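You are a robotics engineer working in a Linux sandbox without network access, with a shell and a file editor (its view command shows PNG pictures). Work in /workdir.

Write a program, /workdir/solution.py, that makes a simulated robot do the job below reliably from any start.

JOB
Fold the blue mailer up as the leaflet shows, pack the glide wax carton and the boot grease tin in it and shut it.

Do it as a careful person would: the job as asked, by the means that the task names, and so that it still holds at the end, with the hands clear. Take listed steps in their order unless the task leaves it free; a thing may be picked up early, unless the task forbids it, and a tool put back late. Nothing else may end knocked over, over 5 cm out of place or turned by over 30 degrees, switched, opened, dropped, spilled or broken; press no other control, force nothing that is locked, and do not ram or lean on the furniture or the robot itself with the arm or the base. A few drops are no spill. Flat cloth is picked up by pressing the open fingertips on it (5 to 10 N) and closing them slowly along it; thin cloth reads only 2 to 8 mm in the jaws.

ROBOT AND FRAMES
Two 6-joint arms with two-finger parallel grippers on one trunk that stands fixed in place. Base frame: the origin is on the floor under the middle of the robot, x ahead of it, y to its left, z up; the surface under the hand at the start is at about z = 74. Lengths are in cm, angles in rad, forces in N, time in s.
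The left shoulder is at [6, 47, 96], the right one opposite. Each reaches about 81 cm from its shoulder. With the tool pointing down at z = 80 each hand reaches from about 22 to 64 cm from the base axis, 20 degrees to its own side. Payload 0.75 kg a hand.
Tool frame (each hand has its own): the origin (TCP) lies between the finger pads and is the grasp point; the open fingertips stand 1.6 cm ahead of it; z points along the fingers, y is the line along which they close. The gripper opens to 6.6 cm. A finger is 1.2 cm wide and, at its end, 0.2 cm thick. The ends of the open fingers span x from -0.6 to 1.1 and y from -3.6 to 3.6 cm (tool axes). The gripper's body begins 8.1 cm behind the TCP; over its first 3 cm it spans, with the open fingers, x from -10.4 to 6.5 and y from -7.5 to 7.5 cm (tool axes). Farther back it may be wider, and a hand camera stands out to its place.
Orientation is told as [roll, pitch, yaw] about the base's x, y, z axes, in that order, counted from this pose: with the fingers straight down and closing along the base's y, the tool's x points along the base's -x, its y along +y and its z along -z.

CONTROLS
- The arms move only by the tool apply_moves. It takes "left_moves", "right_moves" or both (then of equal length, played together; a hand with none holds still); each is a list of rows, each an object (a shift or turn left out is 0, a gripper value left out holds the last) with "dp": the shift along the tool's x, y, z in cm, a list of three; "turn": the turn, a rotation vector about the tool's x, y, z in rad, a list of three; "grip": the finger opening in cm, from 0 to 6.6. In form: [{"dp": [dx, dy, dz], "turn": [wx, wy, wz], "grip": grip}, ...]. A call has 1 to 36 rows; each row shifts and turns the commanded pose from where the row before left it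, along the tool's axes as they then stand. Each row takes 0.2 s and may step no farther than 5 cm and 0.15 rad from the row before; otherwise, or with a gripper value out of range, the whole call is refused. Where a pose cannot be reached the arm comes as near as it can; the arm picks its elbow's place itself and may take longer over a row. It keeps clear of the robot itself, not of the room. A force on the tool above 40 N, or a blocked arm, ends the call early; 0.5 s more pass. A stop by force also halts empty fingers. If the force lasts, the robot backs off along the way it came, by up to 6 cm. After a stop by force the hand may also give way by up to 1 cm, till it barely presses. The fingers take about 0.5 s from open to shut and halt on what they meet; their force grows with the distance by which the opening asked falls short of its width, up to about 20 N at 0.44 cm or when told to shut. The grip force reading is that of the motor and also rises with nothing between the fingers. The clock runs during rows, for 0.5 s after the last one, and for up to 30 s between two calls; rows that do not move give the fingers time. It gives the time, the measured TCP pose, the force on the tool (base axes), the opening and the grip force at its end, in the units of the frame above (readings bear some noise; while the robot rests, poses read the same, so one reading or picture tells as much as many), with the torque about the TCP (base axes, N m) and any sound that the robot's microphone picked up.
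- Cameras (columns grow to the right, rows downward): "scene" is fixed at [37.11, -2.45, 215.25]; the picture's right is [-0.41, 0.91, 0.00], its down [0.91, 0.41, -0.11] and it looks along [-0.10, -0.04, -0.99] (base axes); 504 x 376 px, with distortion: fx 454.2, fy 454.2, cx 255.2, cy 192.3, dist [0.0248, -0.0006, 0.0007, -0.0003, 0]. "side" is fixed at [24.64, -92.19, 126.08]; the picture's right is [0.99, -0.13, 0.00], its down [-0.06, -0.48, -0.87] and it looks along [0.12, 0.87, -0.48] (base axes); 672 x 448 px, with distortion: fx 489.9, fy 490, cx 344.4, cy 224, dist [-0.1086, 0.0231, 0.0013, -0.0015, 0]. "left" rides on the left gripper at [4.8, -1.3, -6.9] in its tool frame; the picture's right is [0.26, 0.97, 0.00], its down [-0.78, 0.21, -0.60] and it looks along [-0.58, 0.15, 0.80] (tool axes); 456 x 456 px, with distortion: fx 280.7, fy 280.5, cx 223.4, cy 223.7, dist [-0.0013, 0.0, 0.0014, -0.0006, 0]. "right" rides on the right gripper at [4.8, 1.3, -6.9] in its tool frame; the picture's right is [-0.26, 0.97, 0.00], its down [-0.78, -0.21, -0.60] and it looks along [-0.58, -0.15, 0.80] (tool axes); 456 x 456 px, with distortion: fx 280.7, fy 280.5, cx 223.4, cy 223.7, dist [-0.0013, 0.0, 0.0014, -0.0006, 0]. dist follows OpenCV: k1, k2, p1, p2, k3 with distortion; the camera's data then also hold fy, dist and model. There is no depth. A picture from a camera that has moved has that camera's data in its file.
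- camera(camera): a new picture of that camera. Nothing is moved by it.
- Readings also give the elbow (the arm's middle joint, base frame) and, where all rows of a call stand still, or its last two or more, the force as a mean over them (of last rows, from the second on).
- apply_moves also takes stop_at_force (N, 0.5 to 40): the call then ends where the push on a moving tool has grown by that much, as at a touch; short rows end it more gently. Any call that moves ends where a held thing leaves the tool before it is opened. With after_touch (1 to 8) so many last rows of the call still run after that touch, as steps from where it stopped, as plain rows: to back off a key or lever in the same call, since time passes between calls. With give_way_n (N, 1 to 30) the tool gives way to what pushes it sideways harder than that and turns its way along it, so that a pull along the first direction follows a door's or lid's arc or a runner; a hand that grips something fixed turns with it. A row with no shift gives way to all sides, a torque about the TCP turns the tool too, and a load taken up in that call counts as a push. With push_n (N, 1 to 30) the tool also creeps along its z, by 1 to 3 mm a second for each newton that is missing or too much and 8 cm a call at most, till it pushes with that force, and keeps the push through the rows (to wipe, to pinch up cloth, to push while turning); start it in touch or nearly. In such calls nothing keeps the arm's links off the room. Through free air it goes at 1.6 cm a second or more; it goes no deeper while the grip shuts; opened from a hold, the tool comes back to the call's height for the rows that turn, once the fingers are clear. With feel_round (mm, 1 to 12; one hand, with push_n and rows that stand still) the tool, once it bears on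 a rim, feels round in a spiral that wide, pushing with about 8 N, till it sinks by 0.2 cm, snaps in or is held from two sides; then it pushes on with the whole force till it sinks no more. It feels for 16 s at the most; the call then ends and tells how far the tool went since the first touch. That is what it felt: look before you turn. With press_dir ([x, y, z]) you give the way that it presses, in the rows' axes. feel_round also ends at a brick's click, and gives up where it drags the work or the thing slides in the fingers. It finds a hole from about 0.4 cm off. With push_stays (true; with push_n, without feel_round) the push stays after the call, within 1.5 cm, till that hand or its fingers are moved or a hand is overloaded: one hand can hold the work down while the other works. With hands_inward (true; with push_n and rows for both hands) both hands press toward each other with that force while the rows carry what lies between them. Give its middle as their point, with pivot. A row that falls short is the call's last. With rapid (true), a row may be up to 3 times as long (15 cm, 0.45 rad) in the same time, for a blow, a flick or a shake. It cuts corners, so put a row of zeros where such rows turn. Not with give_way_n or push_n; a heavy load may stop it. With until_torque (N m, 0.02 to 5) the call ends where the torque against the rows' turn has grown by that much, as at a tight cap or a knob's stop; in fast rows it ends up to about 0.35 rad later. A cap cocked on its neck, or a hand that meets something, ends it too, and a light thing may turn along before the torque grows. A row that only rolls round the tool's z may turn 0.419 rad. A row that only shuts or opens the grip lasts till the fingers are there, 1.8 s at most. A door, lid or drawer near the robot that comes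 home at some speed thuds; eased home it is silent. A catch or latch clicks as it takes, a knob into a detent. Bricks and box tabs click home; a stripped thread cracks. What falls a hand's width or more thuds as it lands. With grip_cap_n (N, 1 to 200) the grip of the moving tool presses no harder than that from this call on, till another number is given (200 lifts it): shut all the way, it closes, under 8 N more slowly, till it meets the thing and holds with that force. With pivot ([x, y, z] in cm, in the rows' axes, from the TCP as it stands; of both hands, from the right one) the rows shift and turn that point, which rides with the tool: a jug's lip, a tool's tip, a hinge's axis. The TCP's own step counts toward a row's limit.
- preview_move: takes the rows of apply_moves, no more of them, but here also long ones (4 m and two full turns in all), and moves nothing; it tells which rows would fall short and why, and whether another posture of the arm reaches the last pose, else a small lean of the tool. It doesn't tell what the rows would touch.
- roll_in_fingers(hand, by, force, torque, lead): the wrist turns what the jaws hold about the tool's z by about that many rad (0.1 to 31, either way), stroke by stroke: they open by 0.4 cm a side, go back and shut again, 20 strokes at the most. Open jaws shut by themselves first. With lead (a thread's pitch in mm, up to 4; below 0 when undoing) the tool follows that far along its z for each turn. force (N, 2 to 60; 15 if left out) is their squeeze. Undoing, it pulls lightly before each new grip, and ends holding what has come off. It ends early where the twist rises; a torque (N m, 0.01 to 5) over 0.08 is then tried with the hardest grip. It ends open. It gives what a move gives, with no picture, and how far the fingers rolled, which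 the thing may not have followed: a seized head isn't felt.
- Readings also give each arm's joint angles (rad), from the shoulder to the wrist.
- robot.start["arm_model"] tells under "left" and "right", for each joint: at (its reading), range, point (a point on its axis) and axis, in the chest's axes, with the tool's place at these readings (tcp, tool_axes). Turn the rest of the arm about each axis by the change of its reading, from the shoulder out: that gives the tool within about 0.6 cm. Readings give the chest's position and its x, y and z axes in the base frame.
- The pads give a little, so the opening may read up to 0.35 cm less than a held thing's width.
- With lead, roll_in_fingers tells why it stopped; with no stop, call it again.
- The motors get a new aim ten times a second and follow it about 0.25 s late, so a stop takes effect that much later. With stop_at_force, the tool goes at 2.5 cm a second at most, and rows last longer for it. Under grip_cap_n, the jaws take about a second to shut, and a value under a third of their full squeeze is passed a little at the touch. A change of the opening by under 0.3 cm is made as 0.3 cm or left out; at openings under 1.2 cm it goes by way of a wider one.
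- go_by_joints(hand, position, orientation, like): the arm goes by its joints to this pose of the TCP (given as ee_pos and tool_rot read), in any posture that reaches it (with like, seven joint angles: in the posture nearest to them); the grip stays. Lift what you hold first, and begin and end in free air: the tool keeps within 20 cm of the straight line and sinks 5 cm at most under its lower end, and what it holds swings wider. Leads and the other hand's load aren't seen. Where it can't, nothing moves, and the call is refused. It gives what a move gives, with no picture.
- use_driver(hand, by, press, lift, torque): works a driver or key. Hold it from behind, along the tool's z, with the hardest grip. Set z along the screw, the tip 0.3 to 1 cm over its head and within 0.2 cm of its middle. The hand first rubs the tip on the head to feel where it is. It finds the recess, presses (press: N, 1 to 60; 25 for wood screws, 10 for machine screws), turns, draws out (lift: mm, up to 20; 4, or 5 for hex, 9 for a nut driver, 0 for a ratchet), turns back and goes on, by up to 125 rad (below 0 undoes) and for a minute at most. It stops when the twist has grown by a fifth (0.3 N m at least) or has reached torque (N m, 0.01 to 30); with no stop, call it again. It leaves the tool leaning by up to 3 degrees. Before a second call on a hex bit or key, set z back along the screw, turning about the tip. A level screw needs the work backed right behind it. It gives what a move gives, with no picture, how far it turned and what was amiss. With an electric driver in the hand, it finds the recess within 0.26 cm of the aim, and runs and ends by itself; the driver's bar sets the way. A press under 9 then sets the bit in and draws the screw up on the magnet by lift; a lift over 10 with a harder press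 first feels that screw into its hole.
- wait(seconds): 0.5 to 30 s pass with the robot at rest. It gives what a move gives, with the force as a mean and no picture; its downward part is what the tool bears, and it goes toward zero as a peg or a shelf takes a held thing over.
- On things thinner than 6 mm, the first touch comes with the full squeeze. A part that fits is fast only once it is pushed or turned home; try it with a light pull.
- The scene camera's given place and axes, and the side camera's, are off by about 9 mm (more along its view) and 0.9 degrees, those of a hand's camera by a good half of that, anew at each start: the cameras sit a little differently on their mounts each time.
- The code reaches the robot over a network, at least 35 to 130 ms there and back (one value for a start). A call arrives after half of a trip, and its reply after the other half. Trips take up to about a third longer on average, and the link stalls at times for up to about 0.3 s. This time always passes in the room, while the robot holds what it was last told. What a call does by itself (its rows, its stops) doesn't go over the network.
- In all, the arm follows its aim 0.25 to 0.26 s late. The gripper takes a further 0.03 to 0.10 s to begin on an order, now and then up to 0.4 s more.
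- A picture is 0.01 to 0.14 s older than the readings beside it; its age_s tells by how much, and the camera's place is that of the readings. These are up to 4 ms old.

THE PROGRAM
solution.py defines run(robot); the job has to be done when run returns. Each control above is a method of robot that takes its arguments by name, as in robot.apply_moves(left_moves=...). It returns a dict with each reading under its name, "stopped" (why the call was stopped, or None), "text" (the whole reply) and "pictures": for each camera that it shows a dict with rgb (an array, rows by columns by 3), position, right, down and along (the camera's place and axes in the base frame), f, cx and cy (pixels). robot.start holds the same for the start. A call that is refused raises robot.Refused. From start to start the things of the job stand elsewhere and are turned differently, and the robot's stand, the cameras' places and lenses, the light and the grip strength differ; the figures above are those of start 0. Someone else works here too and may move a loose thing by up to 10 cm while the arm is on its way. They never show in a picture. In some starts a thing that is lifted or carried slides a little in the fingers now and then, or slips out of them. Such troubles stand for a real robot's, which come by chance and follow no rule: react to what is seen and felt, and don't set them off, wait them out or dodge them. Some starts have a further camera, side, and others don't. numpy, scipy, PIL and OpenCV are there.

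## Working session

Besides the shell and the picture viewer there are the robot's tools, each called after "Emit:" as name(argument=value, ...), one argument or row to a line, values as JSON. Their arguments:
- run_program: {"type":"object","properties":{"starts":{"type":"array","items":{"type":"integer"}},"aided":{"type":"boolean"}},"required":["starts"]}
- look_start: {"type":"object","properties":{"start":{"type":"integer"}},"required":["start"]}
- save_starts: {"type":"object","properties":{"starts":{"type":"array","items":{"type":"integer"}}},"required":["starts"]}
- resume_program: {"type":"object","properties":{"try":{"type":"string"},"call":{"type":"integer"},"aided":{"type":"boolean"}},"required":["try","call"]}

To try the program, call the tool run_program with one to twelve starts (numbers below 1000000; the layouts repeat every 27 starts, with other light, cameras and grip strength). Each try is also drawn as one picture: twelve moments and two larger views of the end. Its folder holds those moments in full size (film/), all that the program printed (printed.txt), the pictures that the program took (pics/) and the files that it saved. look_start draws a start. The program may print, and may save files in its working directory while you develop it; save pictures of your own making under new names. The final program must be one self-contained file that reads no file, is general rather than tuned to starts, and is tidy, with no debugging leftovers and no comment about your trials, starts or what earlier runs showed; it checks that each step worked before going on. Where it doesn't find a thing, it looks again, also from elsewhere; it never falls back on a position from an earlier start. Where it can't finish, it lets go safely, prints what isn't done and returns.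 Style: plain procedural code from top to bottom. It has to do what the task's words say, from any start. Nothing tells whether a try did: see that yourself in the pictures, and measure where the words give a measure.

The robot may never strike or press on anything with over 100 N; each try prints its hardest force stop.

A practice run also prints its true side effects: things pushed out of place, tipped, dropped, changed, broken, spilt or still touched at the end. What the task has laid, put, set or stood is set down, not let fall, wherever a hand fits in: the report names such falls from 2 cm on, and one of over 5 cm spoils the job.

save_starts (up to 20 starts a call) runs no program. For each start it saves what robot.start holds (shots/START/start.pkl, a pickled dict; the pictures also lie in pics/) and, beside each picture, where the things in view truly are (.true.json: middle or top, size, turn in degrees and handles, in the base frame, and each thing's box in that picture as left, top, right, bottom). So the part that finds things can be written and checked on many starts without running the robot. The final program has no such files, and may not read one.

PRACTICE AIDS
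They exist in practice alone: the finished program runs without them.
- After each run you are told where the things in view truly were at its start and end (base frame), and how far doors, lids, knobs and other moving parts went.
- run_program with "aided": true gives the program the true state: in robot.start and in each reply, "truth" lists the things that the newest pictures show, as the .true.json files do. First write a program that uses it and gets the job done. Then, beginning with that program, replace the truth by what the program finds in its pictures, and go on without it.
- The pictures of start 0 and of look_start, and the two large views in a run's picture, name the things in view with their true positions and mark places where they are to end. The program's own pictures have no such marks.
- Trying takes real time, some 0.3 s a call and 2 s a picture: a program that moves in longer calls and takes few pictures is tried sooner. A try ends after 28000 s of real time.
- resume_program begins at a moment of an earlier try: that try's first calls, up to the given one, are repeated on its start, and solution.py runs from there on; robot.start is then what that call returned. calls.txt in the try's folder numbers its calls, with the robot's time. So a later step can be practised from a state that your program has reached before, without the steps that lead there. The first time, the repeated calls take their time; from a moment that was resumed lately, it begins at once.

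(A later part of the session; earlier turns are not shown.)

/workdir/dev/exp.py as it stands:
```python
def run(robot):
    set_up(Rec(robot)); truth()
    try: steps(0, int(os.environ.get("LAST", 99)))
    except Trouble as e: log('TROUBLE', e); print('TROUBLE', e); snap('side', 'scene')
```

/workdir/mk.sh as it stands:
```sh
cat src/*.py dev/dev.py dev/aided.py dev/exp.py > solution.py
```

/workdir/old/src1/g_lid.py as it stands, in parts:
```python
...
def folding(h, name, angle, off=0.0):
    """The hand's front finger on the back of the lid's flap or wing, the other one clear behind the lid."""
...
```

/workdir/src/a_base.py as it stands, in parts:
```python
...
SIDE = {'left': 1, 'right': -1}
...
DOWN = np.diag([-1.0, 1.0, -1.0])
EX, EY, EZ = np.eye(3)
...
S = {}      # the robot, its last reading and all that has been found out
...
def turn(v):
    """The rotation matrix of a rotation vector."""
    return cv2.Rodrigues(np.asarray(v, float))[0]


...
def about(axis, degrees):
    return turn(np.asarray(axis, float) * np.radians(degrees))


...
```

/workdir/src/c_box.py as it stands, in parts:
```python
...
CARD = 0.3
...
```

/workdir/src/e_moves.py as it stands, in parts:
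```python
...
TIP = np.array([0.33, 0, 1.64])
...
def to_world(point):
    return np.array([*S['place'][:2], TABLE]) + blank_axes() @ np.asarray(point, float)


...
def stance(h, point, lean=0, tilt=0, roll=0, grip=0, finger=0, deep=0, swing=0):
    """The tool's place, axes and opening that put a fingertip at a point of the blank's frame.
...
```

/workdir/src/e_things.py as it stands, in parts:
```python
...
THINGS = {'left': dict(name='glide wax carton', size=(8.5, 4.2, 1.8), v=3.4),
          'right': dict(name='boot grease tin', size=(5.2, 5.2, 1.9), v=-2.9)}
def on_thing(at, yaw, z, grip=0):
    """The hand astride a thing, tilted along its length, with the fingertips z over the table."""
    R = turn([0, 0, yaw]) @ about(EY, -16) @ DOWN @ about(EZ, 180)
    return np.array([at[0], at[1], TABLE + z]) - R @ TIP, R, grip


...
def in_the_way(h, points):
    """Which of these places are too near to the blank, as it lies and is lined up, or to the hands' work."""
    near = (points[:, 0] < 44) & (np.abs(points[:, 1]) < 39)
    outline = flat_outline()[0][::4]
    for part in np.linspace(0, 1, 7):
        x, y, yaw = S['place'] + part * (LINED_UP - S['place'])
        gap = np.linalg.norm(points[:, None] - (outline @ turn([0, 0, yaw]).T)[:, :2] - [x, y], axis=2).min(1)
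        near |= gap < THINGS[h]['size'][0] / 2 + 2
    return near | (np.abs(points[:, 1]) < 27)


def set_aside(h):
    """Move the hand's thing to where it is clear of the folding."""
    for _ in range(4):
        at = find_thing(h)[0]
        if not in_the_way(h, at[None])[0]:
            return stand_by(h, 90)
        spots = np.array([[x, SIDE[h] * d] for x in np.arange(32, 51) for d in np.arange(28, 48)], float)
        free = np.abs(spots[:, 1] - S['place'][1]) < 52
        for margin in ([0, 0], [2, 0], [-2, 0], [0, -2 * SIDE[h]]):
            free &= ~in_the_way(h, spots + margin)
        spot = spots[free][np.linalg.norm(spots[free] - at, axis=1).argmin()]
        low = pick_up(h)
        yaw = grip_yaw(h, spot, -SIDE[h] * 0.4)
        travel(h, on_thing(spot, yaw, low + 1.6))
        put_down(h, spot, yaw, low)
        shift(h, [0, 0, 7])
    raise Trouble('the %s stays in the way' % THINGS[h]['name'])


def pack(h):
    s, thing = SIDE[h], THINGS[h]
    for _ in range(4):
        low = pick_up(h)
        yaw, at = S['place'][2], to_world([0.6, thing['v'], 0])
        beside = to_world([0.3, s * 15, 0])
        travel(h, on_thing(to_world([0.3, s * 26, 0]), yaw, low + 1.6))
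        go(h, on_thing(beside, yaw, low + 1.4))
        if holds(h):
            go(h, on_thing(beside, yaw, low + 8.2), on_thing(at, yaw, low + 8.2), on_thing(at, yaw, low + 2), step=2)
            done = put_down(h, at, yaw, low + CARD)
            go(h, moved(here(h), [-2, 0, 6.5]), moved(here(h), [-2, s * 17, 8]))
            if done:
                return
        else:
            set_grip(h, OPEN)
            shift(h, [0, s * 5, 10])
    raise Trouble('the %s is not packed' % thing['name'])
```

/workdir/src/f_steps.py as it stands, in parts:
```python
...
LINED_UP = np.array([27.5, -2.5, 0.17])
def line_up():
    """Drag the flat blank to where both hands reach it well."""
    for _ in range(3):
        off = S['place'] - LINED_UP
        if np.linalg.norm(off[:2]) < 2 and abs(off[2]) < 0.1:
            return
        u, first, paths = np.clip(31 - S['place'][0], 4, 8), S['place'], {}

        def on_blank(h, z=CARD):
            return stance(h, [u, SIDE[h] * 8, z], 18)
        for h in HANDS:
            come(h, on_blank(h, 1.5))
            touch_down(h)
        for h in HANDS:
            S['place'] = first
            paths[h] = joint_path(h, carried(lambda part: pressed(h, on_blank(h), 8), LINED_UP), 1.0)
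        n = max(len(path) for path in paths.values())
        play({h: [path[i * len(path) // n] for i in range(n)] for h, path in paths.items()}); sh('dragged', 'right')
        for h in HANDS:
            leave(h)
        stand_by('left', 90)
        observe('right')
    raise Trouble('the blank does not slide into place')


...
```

```bash
cd /workdir && python3 - <<'E'
s=open('src/f_steps.py').read()
s=s.replace("""        u, first, paths = np.clip(31 - S['place'][0], 4, 8), S['place'], {}

        def on_blank(h, z=CARD):
            return stance(h, [u, SIDE[h] * 8, z], 18)
""","""        ahead, first, paths = np.clip(31 - S['place'][0], 3, 8), S['place'], {}

        def on_blank(h, z=CARD):
            R = about(EX, -SIDE[h] * 16) @ DOWN
            return to_world(turn([0, 0, -(first[2] + LINED_UP[2]) / 2]) @ [ahead, SIDE[h] * 8, z]) - R @ TIP, R, 0
""")
open('src/f_steps.py','w').write(s)
s=open('src/e_things.py').read()
s=s.replace("about(EY, -16) @","about(EY, -S['tilt']) @")
s=s.replace("(points[:, 0] < 44) & (np.abs(points[:, 1]) < 39)","points[:, 0] < 42")
s=s.replace("for x in np.arange(32, 51)","for x in np.arange(42, 51)")
s=s.replace('''clear of the folding."""
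''','''clear of the folding."""
    S['tilt'] = 0
''')
s=s.replace("""    s, thing = SIDE[h], THINGS[h]
    for _ in range(4):
        low""","""    s, thing = SIDE[h], THINGS[h]
    S['tilt'] = 16
    for _ in range(4):
        low""")
open('src/e_things.py','w').write(s)
E
./mk.sh && seq 0 26 | LAST=2 xargs -P2 -I{} sh -c 'echo {} $(python3 dev/fake.py start {} 2>&1 | grep -v -e == -e SAVED -e "dry run" | tail -4 | tr "\n" ";")' | awk 'NF>2'; for k in 0 2 10 24; do python3 dev/fake.py start $k | sed -n '/== pack/,/== fold_lid/p;/TROUBLE/p'; done
```

```text
369 == pack_things
402 SAVED pack_things t 0
402 == fold_lid
370 == pack_things
392   near rd405/right wing=0.6
403 SAVED pack_things t 0
403 == fold_lid
358 == pack_things
376   wrist 0.23
377   wrist 0.23
391 SAVED pack_things t 0
391 == fold_lid
368 == pack_things
400 SAVED pack_things t 0
400 == fold_lid
```

```bash
cd /workdir && ls && wc -l src/*.py dev/*.py && cat mk.sh
```

```text
dev
mk.sh
old
pics
runs
shots
solution.py
src
start0
v
  213 src/a_base.py
  175 src/b_cal.py
   47 src/c_box.py
  207 src/e_moves.py
   28 src/e_survey.py
  117 src/e_things.py
  299 src/f_steps.py
   76 src/g_lid.py
   76 src/h_run.py
   42 dev/aided.py
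   13 dev/c1.py
   12 dev/c2.py
   16 dev/cam.py
   36 dev/clear.py
  104 dev/dev.py
    7 dev/env.py
    4 dev/exp.py
   35 dev/exp_survey.py
   44 dev/fake.py
   52 dev/fing.py
   70 dev/flat.py
   39 dev/he.py
    9 dev/hist.py
   13 dev/kfit.py
   25 dev/kfit2.py
   33 dev/kin.py
   21 dev/lay.py
   72 dev/lib0.py
   16 dev/mont.py
   15 dev/ov.py
   21 dev/rec.py
   37 dev/rect.py
   16 dev/sag2.py
   30 dev/sagfit.py
   21 dev/shape.py
   12 dev/tips.py
 2053 total
cat src/*.py dev/dev.py dev/aided.py dev/exp.py > solution.py
```

```bash
cd /workdir && cat src/a_base.py src/b_cal.py src/c_box.py
```

```text
import re

import numpy as np
import cv2
from scipy.ndimage import map_coordinates
from scipy.spatial.transform import Rotation

# ---------------------------------------------------------------- geometry

HANDS = ('left', 'right')
SIDE = {'left': 1, 'right': -1}
OTHER = {'left': 'right', 'right': 'left'}
JOINTS = [0, 1, 3, 4, 5, 6]
DOWN = np.diag([-1.0, 1.0, -1.0])
EX, EY, EZ = np.eye(3)
TABLE = 74.0
OPEN = 6.6

S = {}      # the robot, its last reading and all that has been found out
ARM = {}    # for each hand: its model, its calibration and its command


class Trouble(Exception):
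    """A step of the job could not be done."""


def unit(v):
    v = np.asarray(v, float)
    return v / np.linalg.norm(v)


def turn(v):
    """The rotation matrix of a rotation vector."""
    return cv2.Rodrigues(np.asarray(v, float))[0]


def turn_of(R):
    return Rotation.from_matrix(R).as_rotvec()


def about(axis, degrees):
    return turn(np.asarray(axis, float) * np.radians(degrees))


def from_rpy(rpy):
    return Rotation.from_euler('xyz', rpy).as_matrix() @ DOWN


def aim(z, y):
    """Tool axes with the fingers along z, closing as nearly along y as may be."""
    z = unit(z)
    y = unit(np.asarray(y, float) - z * np.dot(y, z))
    return np.stack([np.cross(y, z), y, z], 1)


# ---------------------------------------------------------------- the arms

# Calibration: joint offsets, the foot's shift and turn, the camera's shift and
# turn on its mount, and joint errors that vary over a turn. These are their spreads.
CAL_SPREAD = np.r_[[0.05] * 6, [0.3] * 3, [0.008] * 3, [0.5] * 3, [0.008] * 3, [0.008] * 12]


def set_up(robot):
    S.update(robot=robot, now=robot.start, clicks=0)
    for h in HANDS:
        m = robot.start['arm_model'][h]
        chest = np.array([0, 0, round(robot.start['chest position'][2])])
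        u, _, vt = np.linalg.svd(np.array(m['tool_axes']).T)
        p, R = read_pose(h)
        pic = robot.start['pictures'][h]
        u2, _, vt2 = np.linalg.svd(R.T @ np.array([pic['right'], pic['down'], pic['along']]).T)
        ARM[h] = dict(at=np.array(m['at'])[JOINTS], point=np.array(m['point'])[JOINTS] + chest,
                      axis=np.array([unit(m['axis'][j]) for j in JOINTS]), range=np.array(m['range'])[JOINTS],
                      tcp=np.array(m['tcp']) + chest, axes=u @ vt,
                      cam_at=R.T @ (np.array(pic['position']) - p), cam_axes=u2 @ vt2,
                      cal=np.zeros(len(CAL_SPREAD)), grip=OPEN,
                      sag=np.array([0, 16, 9, 0, -1, 0]) / 1000, rub=np.array([2, 13, 9, 5, 3, 4]) / 1000)
        take_over(h)


def take_reply(reply):
    S['now'] = reply
    S['clicks'] += reply['text'].count('click')


def read_pose(h):
    return np.array(S['now'][h + '_ee_pos'], float), from_rpy(S['now'][h + '_tool_rot'])


def joints(h):
    return np.array(S['now'][h + '_joint angles'], float)[JOINTS]


def take_over(h):
    """Begin anew from where the arm stands: its command is its measured pose."""
    ARM[h].update(sent=read_pose(h), goal=joints(h), way=np.zeros(6), lead=np.zeros(6), trim=np.zeros(6))


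def chain(h, q):
    """Tool place, tool axes, and each joint's point and axis, by the robot's own model."""
    a = ARM[h]
    R, t, points, axes = np.eye(3), np.zeros(3), [], []
    for j in range(6):
        points.append(R @ a['point'][j] + t)
        axes.append(R @ a['axis'][j])
        R = R @ turn(a['axis'][j] * (q[j] - a['at'][j]))
        t = points[-1] - R @ a['point'][j]
    return R @ a['tcp'] + t, R @ a['axes'], np.array(points), np.array(axes)


def true_chain(h, q, cal=None):
    """The same with the calibration applied."""
    k = ARM[h]['cal'] if cal is None else cal
    p, R, points, axes = chain(h, q + k[:6] + k[18:24] * np.sin(q) + k[24:30] * np.cos(q))
    B, foot = turn(k[9:12]), ARM[h]['point'][0]
    return B @ (p - foot) + foot + k[6:9], B @ R, (points - foot) @ B.T + foot + k[6:9], axes @ B.T


def pose(h):
    """Where the tool truly is."""
    return true_chain(h, joints(h))[:2]


def goal_pose(h):
    """Where the tool was last sent."""
    return true_chain(h, ARM[h]['goal'])[:2]


def solve_arm(h, p, R, q):
    """Joint angles near q that put the tool at p, R, and by how many cm they miss."""
    low, high = (ARM[h]['range'] + [0.06, -0.06]).T
    for _ in range(60):
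        at, A, points, axes = true_chain(h, q)
        miss = np.r_[p - at, 20 * turn_of(R @ A.T)]
        if np.abs(miss).max() < 0.004:
            break
        J = np.vstack([np.cross(axes, at - points).T, 20 * axes.T])
        step = np.linalg.solve(J.T @ J + 0.3 * np.eye(6), J.T @ miss)
        q = np.clip(q + step * min(1, 0.3 / np.abs(step).max()), low, high)
    return q, np.abs(miss).max()


def joint_path(h, stops, step):
    """Joint angles and openings, row by row, along straight lines through (place, axes, opening) stops."""
    q, grip = ARM[h]['goal'], ARM[h]['grip']
    p0, R0 = goal_pose(h)
    path = []
    for p1, R1, grip1 in stops:
        w = turn_of(R1 @ R0.T)
        n = max(1, int(np.ceil(max(np.linalg.norm(p1 - p0) / step, np.linalg.norm(w) / min(0.1, 0.04 + 0.03 * step)))))
        grip = grip if grip1 is None else grip1
        for i in range(1, n + 1):
            q, miss = solve_arm(h, p0 + (p1 - p0) * i / n, turn(w * i / n) @ R0, q)
            if miss > 1.0:
                raise Trouble('the %s hand cannot reach %s' % (h, np.round(p1, 1)))
            path.append((q, grip))
        p0, R0 = p1, R1
    return path


def rows_for(h, path):
    """Rows that lead the soft joints along a path, making up for their sag and friction."""
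    a, rows = ARM[h], []
    for q, grip in path:
        a['way'] = np.clip(a['way'] + (q - a['goal']) / 0.002, -1, 1)
        a['goal'], a['grip'] = q, grip
        a['lead'] = a['way'] * a['rub'] - a['sag'] + a['trim']
        p1, R1 = chain(h, q + a['lead'])[:2]
        p0, R0 = a['sent']
        w = turn_of(R0.T @ R1)
        n = max(1, int(np.ceil(max(np.linalg.norm(p1 - p0) / 4.9, np.linalg.norm(w) / 0.148))))
        for i in range(n):
            R = R0 @ turn(w * i / n)
            rows.append({'dp': (R.T @ (p1 - p0) / n).tolist(), 'turn': (w / n).tolist(), 'grip': float(grip)})
        a['sent'] = p1, R1
    return rows


def play(paths, rest=0, **options):
    """Run joint paths of one or both hands. False if the call was stopped by more than card sliding off a finger."""
    rows = {h: rows_for(h, path) for h, path in paths.items()}
    n = max(len(r) for r in rows.values()) + rest
    for r in rows.values():
        r += [{'dp': [0, 0, 0]}] * (n - len(r))
    for i in range(0, n, 36):
        take_reply(S['robot'].apply_moves(**{h + '_moves': r[i:i + 36] for h, r in rows.items()}, **options))
        why = S['now']['stopped'] or ''
        if why or 'out of reach' in S['now']['text']:
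            whole = {h: paths.get(h, [(ARM[h]['goal'], ARM[h]['grip'])]) for h in HANDS}
            for h in HANDS:
                take_over(h)
            if 'left the tool' not in why:
                return False
            done = i + int(re.search(r'row (\d+)', why + ' row 36').group(1))
            return play({h: path[min(done, len(path) - 1):] for h, path in whole.items()}, rest, **options)
    return True


def settle(h, within=0.12, tries=4):
    """In free air: nudge the command until the tool stands at its goal."""
    a = ARM[h]
    for _ in range(tries):
        if np.linalg.norm(pose(h)[0] - goal_pose(h)[0]) < within:
            break
        short = a['goal'] - joints(h)
        for j in np.where(np.abs(short) * [55, 55, 35, 15, 20, 5] > within * 0.6)[0]:
            if short[j] * a['way'][j] > 0.5 * abs(short[j]):
                a['trim'][j] += short[j] * 0.8
            else:
                a['way'][j] = np.sign(short[j])
                a['trim'][j] = 0
        play({h: [(a['goal'], a['grip'])]})
    return np.linalg.norm(pose(h)[0] - goal_pose(h)[0])
# ---------------------------------------------------------------- cameras

def view_of(pic, place, axes):
    """A camera: its picture, lens, place and axes (right, down, along as columns)."""
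    return dict(rgb=pic['rgb'].astype(np.float32), f=np.array([pic['f'], pic.get('fy', pic['f'])]),
                centre=np.array([pic['cx'], pic['cy']]), dist=np.array(pic.get('dist', np.zeros(5)), float),
                at=np.array(place, float), axes=np.array(axes, float))


def hand_camera(h, q, cal=None):
    k = ARM[h]['cal'] if cal is None else cal
    p, R = true_chain(h, q, k)[:2]
    return p + R @ (ARM[h]['cam_at'] + k[12:15]), R @ turn(k[15:18]) @ ARM[h]['cam_axes']


def look(name):
    pic = S['robot'].camera(camera=name)['pictures'][name]
    if name in HANDS:
        view = view_of(pic, *hand_camera(name, joints(name)))
    else:
        view = view_of(pic, pic['position'], np.array([pic['right'], pic['down'], pic['along']]).T)
        view = shifted(view, S.get(name, np.zeros(6)))
    view.update(name=name, q={h: joints(h) for h in HANDS}, grip={h: S['now'][h + '_opening'] for h in HANDS})
    return view


def shifted(view, x):
    return dict(view, at=view['at'] + x[:3], axes=turn(x[3:6]) @ view['axes'])


def project(view, points):
    c = (np.asarray(points, float) - view['at']) @ view['axes']
    z = np.maximum(c[..., 2], 1e-3)
    x, y = np.clip(c[..., 0] / z, -1.6, 1.6), np.clip(c[..., 1] / z, -1.6, 1.6)
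    k1, k2, p1, p2, _ = view['dist']
    r2 = x * x + y * y
    d = 1 + k1 * r2 + k2 * r2 * r2
    return np.stack([x * d + 2 * p1 * x * y + p2 * (r2 + 2 * x * x),
                     y * d + p1 * (r2 + 2 * y * y) + 2 * p2 * x * y], -1) * view['f'] + view['centre']


def sample(image, uv, outside=np.nan):
    return map_coordinates(image, [uv[..., 1], uv[..., 0]], order=1, cval=outside)


def normals(view, points, along, outward):
    """Pixels of edge points and the unit vectors that point out of the edge there."""
    uv = project(view, points)
    t = project(view, points + 0.02 * along) - uv
    n = np.stack([t[:, 1], -t[:, 0]], 1) / (np.linalg.norm(t, axis=1)[:, None] + 1e-9)
    return uv, n * np.sign(((project(view, points + 0.02 * outward) - uv) * n).sum(1))[:, None]


def robust_step(residual, x, spread, scale, weight=0.25):
    """One Gauss-Newton step with a prior of zero; gives the new x and the data's information matrix."""
    r = residual(x)
    J = np.stack([(residual(x + e) - r) / 1e-4 for e in np.eye(len(x)) * 1e-4], 1)
    w = weight / (scale ** 2 + r ** 2)
    info = J.T @ (J * w[:, None])
    return x - np.linalg.solve(info + np.diag(spread ** -2.0), J.T @ (w * r) + x / spread ** 2), info


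HALF = [(-11.95, 1.0), (-11.95, 9.0), (-11.65, 9.0), (-11.65, 11.9), (-10.3, 14.2), (-6.4, 14.2), (-5.7, 14.2), (-5.7, 15.63), (-5.4, 15.63), (-5.15, 22.45), (5.15, 22.45), (5.4, 15.63), (5.7, 15.63), (5.7, 14.2), (6.4, 14.2), (10.3, 14.2), (11.65, 11.9), (11.65, 9.0), (11.94, 9.0), (12.1, 8.2), (12.6, 9.8), (13.8, 11.2), (15.3, 12.4), (17.0, 13.55), (20.4, 13.55), (22.2, 8.2), (22.9, 8.2), (22.9, 7.7), (26.5, 7.7), (27.9, 7.1), (28.5, 5.7)]


def flat_outline():
    corners = np.array(HALF + [(u, -v) for u, v in HALF[::-1]])
    points, along = [], []
    for a, b in zip(corners[:-1], corners[1:]):
        length = np.linalg.norm(b - a)
        for s in np.arange(0.3, length - 0.25, 0.35) if length > 0.9 else []:
            points.append([*(a + (b - a) * s / length), 0.3])
            along.append([*((b - a) / length), 0])
    return np.array(points), np.array(along)


def fit_flat(view, place, widths=(40, 40, 30, 20, 12, 8, 5, 3, 3)):
    """How the camera must be shifted and turned to see the flat blank at place; with its information."""
    points, along = flat_outline()
    Rz = turn([0, 0, place[2]])
    points, along = points @ Rz.T + [place[0], place[1], TABLE], along @ Rz.T
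    blue = view['rgb'][..., 2] - view['rgb'][..., 0]
    share = blue / (view['rgb'].sum(-1) + 40)
    x = np.zeros(6)
    for width in widths:
        uv, n = normals(shifted(view, x), points, along, np.cross(EZ, along))
        steps = np.arange(-width - 4, width + 4.1, 0.5)
        line = uv[:, None] + n[:, None] * steps[None, :, None]
        B, G = sample(share, line), sample(blue, line)
        fall = np.where((B[:, :-16] > 0.12) & (np.minimum(B[:, 16:], B[:, 12:-4]) < -0.02), G[:, 7:-9] - G[:, 9:-7], -1)
        fall = np.nan_to_num(fall, nan=-1)
        k, good = fall.argmax(1), fall.max(1) > 5
        if good.sum() < 30:
            return x, np.zeros((6, 6)), 9.0, 0
        near = np.take_along_axis(G, k[:, None] + np.arange(1, 15), 1)[good]
        found = steps[k[good] + 1] + 0.5 * (np.clip(near / near[:, :1], 0, 1).sum(1) - 0.5)
        target = uv[good] + n[good] * found[:, None]

        def residual(x):
            return ((project(shifted(view, x), points[good]) - target) * n[good]).sum(1)
        for _ in range(3):
            x, info = robust_step(residual, x, np.r_[[1.0] * 3, [0.08] * 3], max(0.5, width / 6))
    return x, info, np.median(np.abs(residual(x))), int((np.abs(residual(x)) < 1).sum())


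def finger_edges():
    """Points, directions and outward directions of the open fingers' edges, in tool axes."""
    out = []
    for s in (1, -1):
        for d in np.linspace(0.2, 3.2, 12):
            out.append([[-0.19 - 0.196 * d, s * 3.3, 1.64 - d], [-0.196, 0, -1], [-1, 0, 0]])
            out.append([[0.85 + 0.222 * d, s * (3.26 + 0.37 * d), 1.64 - d], [0.222, s * 0.37, -1], [1, s * 0.3, 0]])
        for x in np.linspace(-0.03, 0.69, 8):
            out.append([[x, s * 3.3, 1.64], [1, 0, 0], [0, 0, 1]])
    return np.array(out, float).transpose(1, 0, 2)


def fit_mount(h, views):
    """The hand camera's shift and turn on its mount, from where it sees its own open fingers."""
    light = np.percentile([v['rgb'].sum(-1) for v in views], 70, axis=0).astype(np.float32)
    view = dict(views[0], at=ARM[h]['cam_at'], axes=ARM[h]['cam_axes'])
    points, along, outward = finger_edges()
    grid = np.array(np.meshgrid(*[np.arange(-1.5, 1.51, 0.1)] * 3)).reshape(3, -1).T
    soft = cv2.GaussianBlur(np.log(light + 30), (0, 0), 2)
    inner = sample(soft, project(view, (points - 0.2 * outward)[::2] - grid[:, None]), 5)
    outer = sample(soft, project(view, (points + 0.2 * outward)[::2] - grid[:, None]), 5)
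    x = np.r_[grid[(outer - inner).mean(1).argmax()], 0, 0, 0]
    for width in (8, 5, 3, 2):
        uv, n = normals(shifted(view, x), points, along, outward)
        steps = np.arange(-width - 1, width + 1.1, 0.25)
        G = sample(light, uv[:, None] + n[:, None] * steps[None, :, None], 0)
        target = uv + n * steps[cv2.GaussianBlur(G[:, 8:] - G[:, :-8], (9, 1), 1.5).argmax(1) + 4][:, None]
        for _ in range(3):
            x, info = robust_step(lambda x: ((project(shifted(view, x), points) - target) * n).sum(1),
                                  x, CAL_SPREAD[12:18], max(0.4, width / 5))
    return x, info


def whitener(info, floor):
    """A matrix that scales a 6-vector's error to unit size, given its information and a least spread."""
    cov = np.linalg.inv(info + np.diag([0.1] * 3 + [10.0] * 3)) + np.diag(np.square(floor))
    return np.linalg.cholesky(np.linalg.inv(cov)).T


def calibrate(sights, mounts, place):
    """Fit both arms and the blank's place to the camera poses seen against the blank."""
    n = len(CAL_SPREAD)
    spread = np.r_[CAL_SPREAD, CAL_SPREAD, 2, 2, 0.1]

    def residual(x):
        out = []
        for h, q, at, axes, scale in sights:
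            p, R = hand_camera(h, q, x[HANDS.index(h) * n:][:n])
            Rz = turn([0, 0, place[2] + x[-1]])
            origin = np.array([place[0] + x[-3], place[1] + x[-2], TABLE])
            out.append(scale @ np.r_[Rz.T @ (p - origin) - at, turn_of(Rz.T @ R @ axes.T)])
        for h, (mount, scale) in mounts.items():
            out.append(scale @ (x[HANDS.index(h) * n:][12:18] - mount))
        return np.concatenate(out)
    x = np.r_[ARM['left']['cal'], ARM['right']['cal'], 0, 0, 0]
    for scale in (30, 10, 4, 3):
        x, _ = robust_step(residual, x, spread, scale, scale ** 2)
    ARM['left']['cal'], ARM['right']['cal'] = x[:n], x[n:2 * n]
    return np.array(place) + x[-3:], np.sqrt(np.mean(residual(x) ** 2))


def sight_of(h, view, place, **options):
    """The hand camera's pose in the blank's frame, or None if the blank was not seen well."""
    x, info, error, count = fit_flat(view, place, **options)
    if error > 0.6 or count < 70:
        return None
    seen, Rz = shifted(view, x), turn([0, 0, place[2]])
    B = np.kron(np.eye(2), Rz)
    return (h, view['q'][h], Rz.T @ (seen['at'] - [place[0], place[1], TABLE]), Rz.T @ seen['axes'],
            whitener(B.T @ info @ B, [0.05] * 3 + [0.002] * 3))


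# ---------------------------------------------------------------- the mailer

# The blank's own axes: u toward the lid, v to the left, z up, from the middle of its bottom.
CARD = 0.3


def panel_table():
    """Each panel's parent, a point on its crease, the way it points when flat, and its flat outline."""
    def both(half):
        return half + [(u, -v) for u, v in half[::-1]]
    table = {'base': (None, (0, 0), (1, 0), both([(-5.65, 9.33), (5.65, 9.33)])),
             'front': ('base', (-5.65, 0), (-1, 0), both([(-11.95, 9), (-5.65, 9)])),
             'back': ('base', (5.65, 0), (1, 0), both([(5.65, 9), (11.94, 9)])),
             'lid': ('back', (11.94, 0), (1, 0), both([(11.94, 8.2), (22.9, 8.2)])),
             'flap': ('lid', (22.9, 0), (1, 0), both([(22.9, 7.7), (26.5, 7.7), (27.9, 7.1), (28.5, 5.7)]))}
    ear = [(6.0, 9), (6.0, 14.2), (10.3, 14.2), (11.65, 11.9), (11.65, 9)]
    wing = [(12.1, 8.2), (12.6, 9.8), (13.8, 11.2), (15.3, 12.4), (17, 13.55), (20.4, 13.55), (22.2, 8.2)]
    for h, s in SIDE.items():
        for name, parent, outline in [('front ear', 'front', [(-u, v) for u, v in ear[::-1]]),
                                      ('back ear', 'back', ear), ('wing', 'lid', wing),
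                                      ('outer', 'base', [(-5.7, 9.33), (-5.7, 15.63), (5.7, 15.63), (5.7, 9.33)]),
                                      ('top', h + ' outer', [(-5.7, 15.63), (-5.7, 16.3), (5.7, 16.3), (5.7, 15.63)]),
                                      ('inner', h + ' top', [(-5.4, 16.3), (-5.15, 22.45), (5.15, 22.45), (5.4, 16.3)])]:
            table[h + ' ' + name] = (parent, (0, s * outline[0][1]), (0, s), [(u, s * v) for u, v in outline][::s])
    return table


PANELS = panel_table()


def panel_poses(angles):
    """For each panel the turn and shift that take its flat place to its folded one."""
    A, c = about(EY, angles.get('rock', 0)), np.array([5.65, 0, CARD / 2])
    poses = {'base': (A, c - A @ c + EZ * angles.get('lift', 0))}
    for name, (parent, point, way, _) in list(PANELS.items())[1:]:
        R, t = poses[parent]
        A, c = about([way[1], -way[0], 0], angles.get(name, 0)), np.array([*point, CARD / 2])
        poses[name] = R @ A, R @ (c - A @ c) + t
    return poses


def on_panel(name, u, v, z, angles):
    """Where a point of the flat blank comes to lie."""
    R, t = panel_poses(angles)[name]
    return R @ [u, v, z] + t
```

```bash
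cd /workdir && cat src/e_moves.py src/e_survey.py src/e_things.py
```

```text
# ---------------------------------------------------------------- moves about the mailer

TIP = np.array([0.33, 0, 1.64])


def blank_axes():
    return turn([0, 0, S['place'][2]])


def to_world(point):
    return np.array([*S['place'][:2], TABLE]) + blank_axes() @ np.asarray(point, float)


def to_blank(point):
    return blank_axes().T @ (point - to_world([0, 0, 0]))


def spot(name, u, v, z, **changed):
    """Where a point of a panel lies, with the creases as last seen but for those named."""
    return on_panel(name, u, v, z, dict(S['angles'], **changed))


def stance(h, point, lean=0, tilt=0, roll=0, grip=0, finger=0, deep=0, swing=0):
    """The tool's place, axes and opening that put a fingertip at a point of the blank's frame.

    The hand leans to its own side, tilts toward the front wall and is swung toward the lid. At roll 0
    the fingers close along v; finger is then 1 for the outer tip, -1 for the inner one, 0 for the
    point between them. deep lets the tip reach that far beyond the point.
    """
    s = SIDE[h]
    R = blank_axes() @ about(EZ, -s * swing) @ about(EY, -tilt) @ about(EX, -s * lean) @ DOWN @ about(EZ, s * roll)
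    return to_world(point) - R @ (TIP + [0, s * finger * grip / 2, -deep]), R, grip


def backed(stop, by):
    """A stop drawn back along the fingers."""
    return stop[0] - by * stop[1][:, 2], stop[1], stop[2]


def moved(stop, by):
    return stop[0] + blank_axes() @ np.asarray(by, float), stop[1], stop[2]


def here(h):
    return (*goal_pose(h), ARM[h]['grip'])


def fingertip(h, finger=0):
    """Where a fingertip is, in the blank's frame."""
    p, R = pose(h)
    return to_blank(p + R @ (TIP + [0, SIDE[h] * finger * S['now'][h + '_opening'] / 2, 0]))


def go(h, *stops, step=2.5, **options):
    return play({h: joint_path(h, stops, step)}, **options)


def shift(h, by, **options):
    """Move the tool by a vector of the blank's frame."""
    return go(h, moved(here(h), by), **options)


def set_grip(h, grip, cap=200):
    play({h: [(ARM[h]['goal'], grip)]}, rest=2 if cap == 200 else 8, grip_cap_n=cap)
    return S['now'][h + '_opening']


def pinch(h):
    """Shut the fingers; True if they hold card."""
    settle(h, 0.15)
    return 0.08 < set_grip(h, 0) < 0.7


def pause(seconds):
    take_reply(S['robot'].wait(seconds=seconds))


def sweep(first, last, step=10):
    return np.linspace(first, last, 2 + int(abs(last - first) / step))


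def travel(h, stop):
    """Go to a stop by the joints' shortest way; both ends lie in free air."""
    q0 = ARM[h]['goal']
    q1 = posture(h, stop[0], stop[1])
    n = 1 + int(np.max(np.abs(q1 - q0) / [0.06, 0.06, 0.07, 0.1, 0.1, 0.11]))
    return play({h: [(q0 + (q1 - q0) * i / n, stop[2]) for i in range(1, n + 1)]})


def posture(h, p, R):
    """Joint angles for a pose, with the wrist as little twisted as may be."""
    s, best = SIDE[h], None
    for twist in (0, 1.2, -1.2):
        for roll in (-2, 0, 2):
            q, miss = solve_arm(h, p, R, np.array([0.7, 0.4, 1.6, twist, 1.0, roll]))
            cost = 100 * miss + abs(q[3]) + 0.1 * abs(q[5]) + 3 * (q[4] < 0)
            if best is None or cost < best[0]:
                best = cost, q, miss
    if best[2] > 0.5:
        raise Trouble('the %s hand cannot reach %s' % (h, np.round(p, 1)))
    return best[1]


def stand_by(h, roll=0, grip=OPEN):
    travel(h, (np.array([33, SIDE[h] * 33, TABLE + 20]), DOWN @ about(EZ, SIDE[h] * roll), grip))


def nudge(h, stop, within=0.2):
    """Go to a stop against light resistance, by aiming beyond it; gives the stop that was aimed at."""
    aimed = stop
    for _ in range(3):
        go(h, aimed, step=0.4)
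        short = stop[0] - pose(h)[0]
        if np.linalg.norm(short) < within:
            break
        aimed = aimed[0] + np.clip(0.8 * short, -0.6, 0.6), stop[1], stop[2]
    return here(h)


def come(h, stop, back=7, step=1.2):
    """Go to a stop from behind, along the fingers."""
    near = backed(stop, back)
    travel(h, moved(near, [0, SIDE[h] * 2, max(0, TABLE + 13 - near[0][2])]))
    go(h, near)
    return go(h, stop, step=step)


def leave(h, back=7):
    """Take the pressure off a hand and draw it back along its fingers, and up."""
    ARM[h]['trim'][:] = 0
    go(h, (*pose(h), ARM[h]['grip']), step=0.6)
    near = backed(here(h), back)
    go(h, near, moved(near, [0, SIDE[h] * 2, max(0, TABLE + 13 - near[0][2])]), step=2)


def let_go(h, grip=2.5, back=6):
    go(h, (*pose(h), 0), step=0.5)
    set_grip(h, grip)
    leave(h, back)


def height(h):
    """How high the lowest corner of the fingertips is over the table."""
    p, R = pose(h)
    half = S['now'][h + '_opening'] / 2 + 0.2
    return min((p + R @ [x, y, 1.64])[2] for x in (-0.3, 1.1) for y in (-half, half)) - TABLE


def touch_down(h):
    """Lower the hand from just above the table until it stops."""
    for _ in range(8):
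        before = height(h)
        by = np.clip(before - 0.45, 0.25, 0.8)
        shift(h, [0, 0, -by], step=0.25)
        if before - height(h) < 0.4 * by and before < 0.8:
            return
    raise Trouble('the %s hand does not find the table' % h)


def pressed(h, stop, force):
    """A stop moved so that the soft arm presses down there with about this many N and does not skid."""
    outward = unit((stop[0] - ARM[h]['point'][0]) * [1, 1, 0])
    return stop[0] - (EZ + 0.85 * outward) * force / 10, stop[1], stop[2]


def hold(h, u, d, force=18, lean=40, grip=5):
    """Pin the blank to the table with the sides of both fingertips, d cm to the hand's own side."""
    come(h, stance(h, [u, SIDE[h] * d, 1.5], lean, roll=90, grip=grip))
    touch_down(h)
    go(h, pressed(h, here(h), force - 6), step=0.5)


def swing_force(h, force):
    """Make the arm push inward about its first joint, the softest, with about this many N."""
    lever = np.linalg.norm((pose(h)[0] - ARM[h]['point'][0])[:2]) / 100
    ARM[h]['trim'][0] = force * lever / 82


def lift_edge(h, edge, inward, length, angle, force, **how):
    """Push an open fingertip against a flat panel's edge and drag the edge up by friction."""
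    inward = np.array(inward, float)
    come(h, stance(h, edge - 0.6 * inward + EZ, grip=OPEN, **how), back=4)
    touch_down(h)
    swing_force(h, force)
    play({h: [(ARM[h]['goal'], OPEN)]})
    shift(h, [0, 0, pose(h)[0][2] - goal_pose(h)[0][2] - 0.05], step=0.04); sh('ease', h, SIDE[h] * how['finger'])
    ARM[h]['goal'][0] = joints(h)[0]
    go(h, *[moved(here(h), length * (inward * (1 - np.cos(a)) + EZ * np.sin(a))) for a in np.radians(sweep(4, angle, 4))], step=0.15); sh('up', h, SIDE[h] * how['finger'])
    pause(3)
    swing_force(h, 0)
    shift(h, -2.5 * inward)


def carried(stop_at, place):
    """Stops, from part 0 to 1 of a movement, in which the blank also slides to a new place."""
    first, stops = S['place'], []
    for part in np.linspace(0, 1, 9)[1:]:
        S['place'] = first + part * (np.array(place) - first)
        stops.append(stop_at(part))
    return stops


def slide_to(h, place):
    """Slide the blank over the table by what the hand holds."""
    p, R = goal_pose(h)
    p, R = to_blank(p), blank_axes().T @ R
    return go(h, *carried(lambda part: (to_world(p), blank_axes() @ R, 0), place), step=1)


# ---------------------------------------------------------------- looking about

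# Hand poses for the calibration: ahead, to the side, height, lean, tilt and roll.
SURVEY = [(1, 27, 19, 10, 0, 90), (0, 16, 22, 10, 0, 10), (-4, 18, 14, 45, 0, 0), (-3, 8, 12, 25, -10, 30),
          (4, 12, 13, 35, -15, 70), (0, 20, 12, 20, 0, 95), (-4, 6, 16, 20, 10, 60), (-8, 4, 15, 10, 20, 160),
          (-3, 20, 17, 0, 25, 120), (0, 16, 16, 70, 0, -60), (-2, 18, 14, 0, -10, 45)]


def survey():
    """Calibrate both arms and their cameras by looking at the flat blank from many poses."""
    place, sights, mounts = S['place'], [], {}
    for h in HANDS:
        S['place'], views = np.r_[np.clip(place[:2], [29, -7], [35, 7]), 0], []
        for u, d, z, lean, tilt, roll in SURVEY:
            travel(h, stance(h, [u, SIDE[h] * d, z - TIP[2]], lean, tilt, roll, OPEN))
            views.append(look(h))
        stand_by(h, 90)
        sights += filter(None, [sight_of(h, view, place) for view in views])
        mount, info = fit_mount(h, views)
        mounts[h] = mount, whitener(info, [0.06] * 3 + [0.002] * 3)
    S['place'], error = calibrate(sights, mounts, place); log('cal', len(sights), rr(error), rr(S['place'], 3))


def lookout(h):
    """A pose from which the hand's camera sees the mailer from its own side."""
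    return np.array([S['place'][0], S['place'][1] + SIDE[h] * 27, TABLE + 19]), about(EX, -SIDE[h] * 10) @ DOWN @ about(EZ, SIDE[h] * 90), OPEN


# ---------------------------------------------------------------- the carton and the tin

THINGS = {'left': dict(name='glide wax carton', size=(8.5, 4.2, 1.8), v=3.4),
          'right': dict(name='boot grease tin', size=(5.2, 5.2, 1.9), v=-2.9)}


def on_thing(at, yaw, z, grip=0):
    """The hand astride a thing, tilted along its length, with the fingertips z over the table."""
    R = turn([0, 0, yaw]) @ about(EY, -S['tilt']) @ DOWN @ about(EZ, 180)
    return np.array([at[0], at[1], TABLE + z]) - R @ TIP, R, grip


def grip_yaw(h, at, yaw):
    """Of the two ways to take a thing, the one that keeps the wrist free and its camera toward the robot."""
    def cost(yaw):
        try:
            return 20 * (abs(posture(h, *on_thing(at, yaw, 3)[:2])[5]) > 2.85) - np.cos(yaw)
        except Trouble:
            return 100
    return min([yaw, yaw + np.pi], key=cost)


def holds(h):
    return abs(S['now'][h + '_opening'] - THINGS[h]['size'][1]) < 0.7


def pick_up(h):
    """Find the hand's thing, take it and lift it just off the table; gives how high the fingertips were."""
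    thing = THINGS[h]
    for _ in range(4):
        at, yaw = find_thing(h)
        for _ in range(4):
            yaw = grip_yaw(h, at, yaw)
            travel(h, on_thing(at, yaw, 9, OPEN))
            before = at
            at, yaw = see_thing(h, at, yaw) or find_thing(h)
            if np.linalg.norm(at - before) < 2.5:
                break
        yaw = grip_yaw(h, at, yaw)
        travel(h, on_thing(at, yaw, 3.2, OPEN))
        settle(h)
        go(h, on_thing(at, yaw, 0.6, OPEN), step=0.6)
        settle(h, 0.2)
        low = fingertip(h)[2]
        set_grip(h, 0, 11); sh('picked', h)
        if holds(h) and low < 1.3:
            shift(h, [0, 0, 1.3], step=0.7)
            return low
        set_grip(h, OPEN)
        shift(h, [0, 0, 10])
    raise Trouble('the %s cannot be picked up' % thing['name'])


def put_down(h, at, yaw, z):
    """Set the held thing down and let it go; False if it was lost on the way."""
    go(h, on_thing(at, yaw, z + 1.2), step=1.5)
    held = holds(h)
    if held:
        settle(h, 0.2)
        go(h, on_thing(at, yaw, z - 0.2), step=0.4); sh('down', h)
    set_grip(h, min(OPEN, THINGS[h]['size'][1] + 1.1))
    shift(h, [0, 0, 3], step=0.8)
    return held


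def in_the_way(h, points):
    """Which of these places are too near to the blank, as it lies and is lined up, or to the hands' work."""
    near = points[:, 0] < 42
    outline = flat_outline()[0][::4]
    for part in np.linspace(0, 1, 7):
        x, y, yaw = S['place'] + part * (LINED_UP - S['place'])
        gap = np.linalg.norm(points[:, None] - (outline @ turn([0, 0, yaw]).T)[:, :2] - [x, y], axis=2).min(1)
        near |= gap < THINGS[h]['size'][0] / 2 + 2
    return near | (np.abs(points[:, 1]) < 27)


def set_aside(h):
    """Move the hand's thing to where it is clear of the folding."""
    S['tilt'] = 0
    for _ in range(4):
        at = find_thing(h)[0]
        if not in_the_way(h, at[None])[0]:
            return stand_by(h, 90)
        spots = np.array([[x, SIDE[h] * d] for x in np.arange(42, 51) for d in np.arange(28, 48)], float)
        free = np.abs(spots[:, 1] - S['place'][1]) < 52
        for margin in ([0, 0], [2, 0], [-2, 0], [0, -2 * SIDE[h]]):
            free &= ~in_the_way(h, spots + margin)
        spot = spots[free][np.linalg.norm(spots[free] - at, axis=1).argmin()]
        low = pick_up(h)
        yaw = grip_yaw(h, spot, -SIDE[h] * 0.4)
        travel(h, on_thing(spot, yaw, low + 1.6))
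        put_down(h, spot, yaw, low)
        shift(h, [0, 0, 7])
    raise Trouble('the %s stays in the way' % THINGS[h]['name'])


def pack(h):
    s, thing = SIDE[h], THINGS[h]
    S['tilt'] = 16
    for _ in range(4):
        low = pick_up(h)
        yaw, at = S['place'][2], to_world([0.6, thing['v'], 0])
        beside = to_world([0.3, s * 15, 0])
        travel(h, on_thing(to_world([0.3, s * 26, 0]), yaw, low + 1.6))
        go(h, on_thing(beside, yaw, low + 1.4))
        if holds(h):
            go(h, on_thing(beside, yaw, low + 8.2), on_thing(at, yaw, low + 8.2), on_thing(at, yaw, low + 2), step=2)
            done = put_down(h, at, yaw, low + CARD)
            go(h, moved(here(h), [-2, 0, 6.5]), moved(here(h), [-2, s * 17, 8]))
            if done:
                return
        else:
            set_grip(h, OPEN)
            shift(h, [0, s * 5, 10])
    raise Trouble('the %s is not packed' % thing['name'])
```

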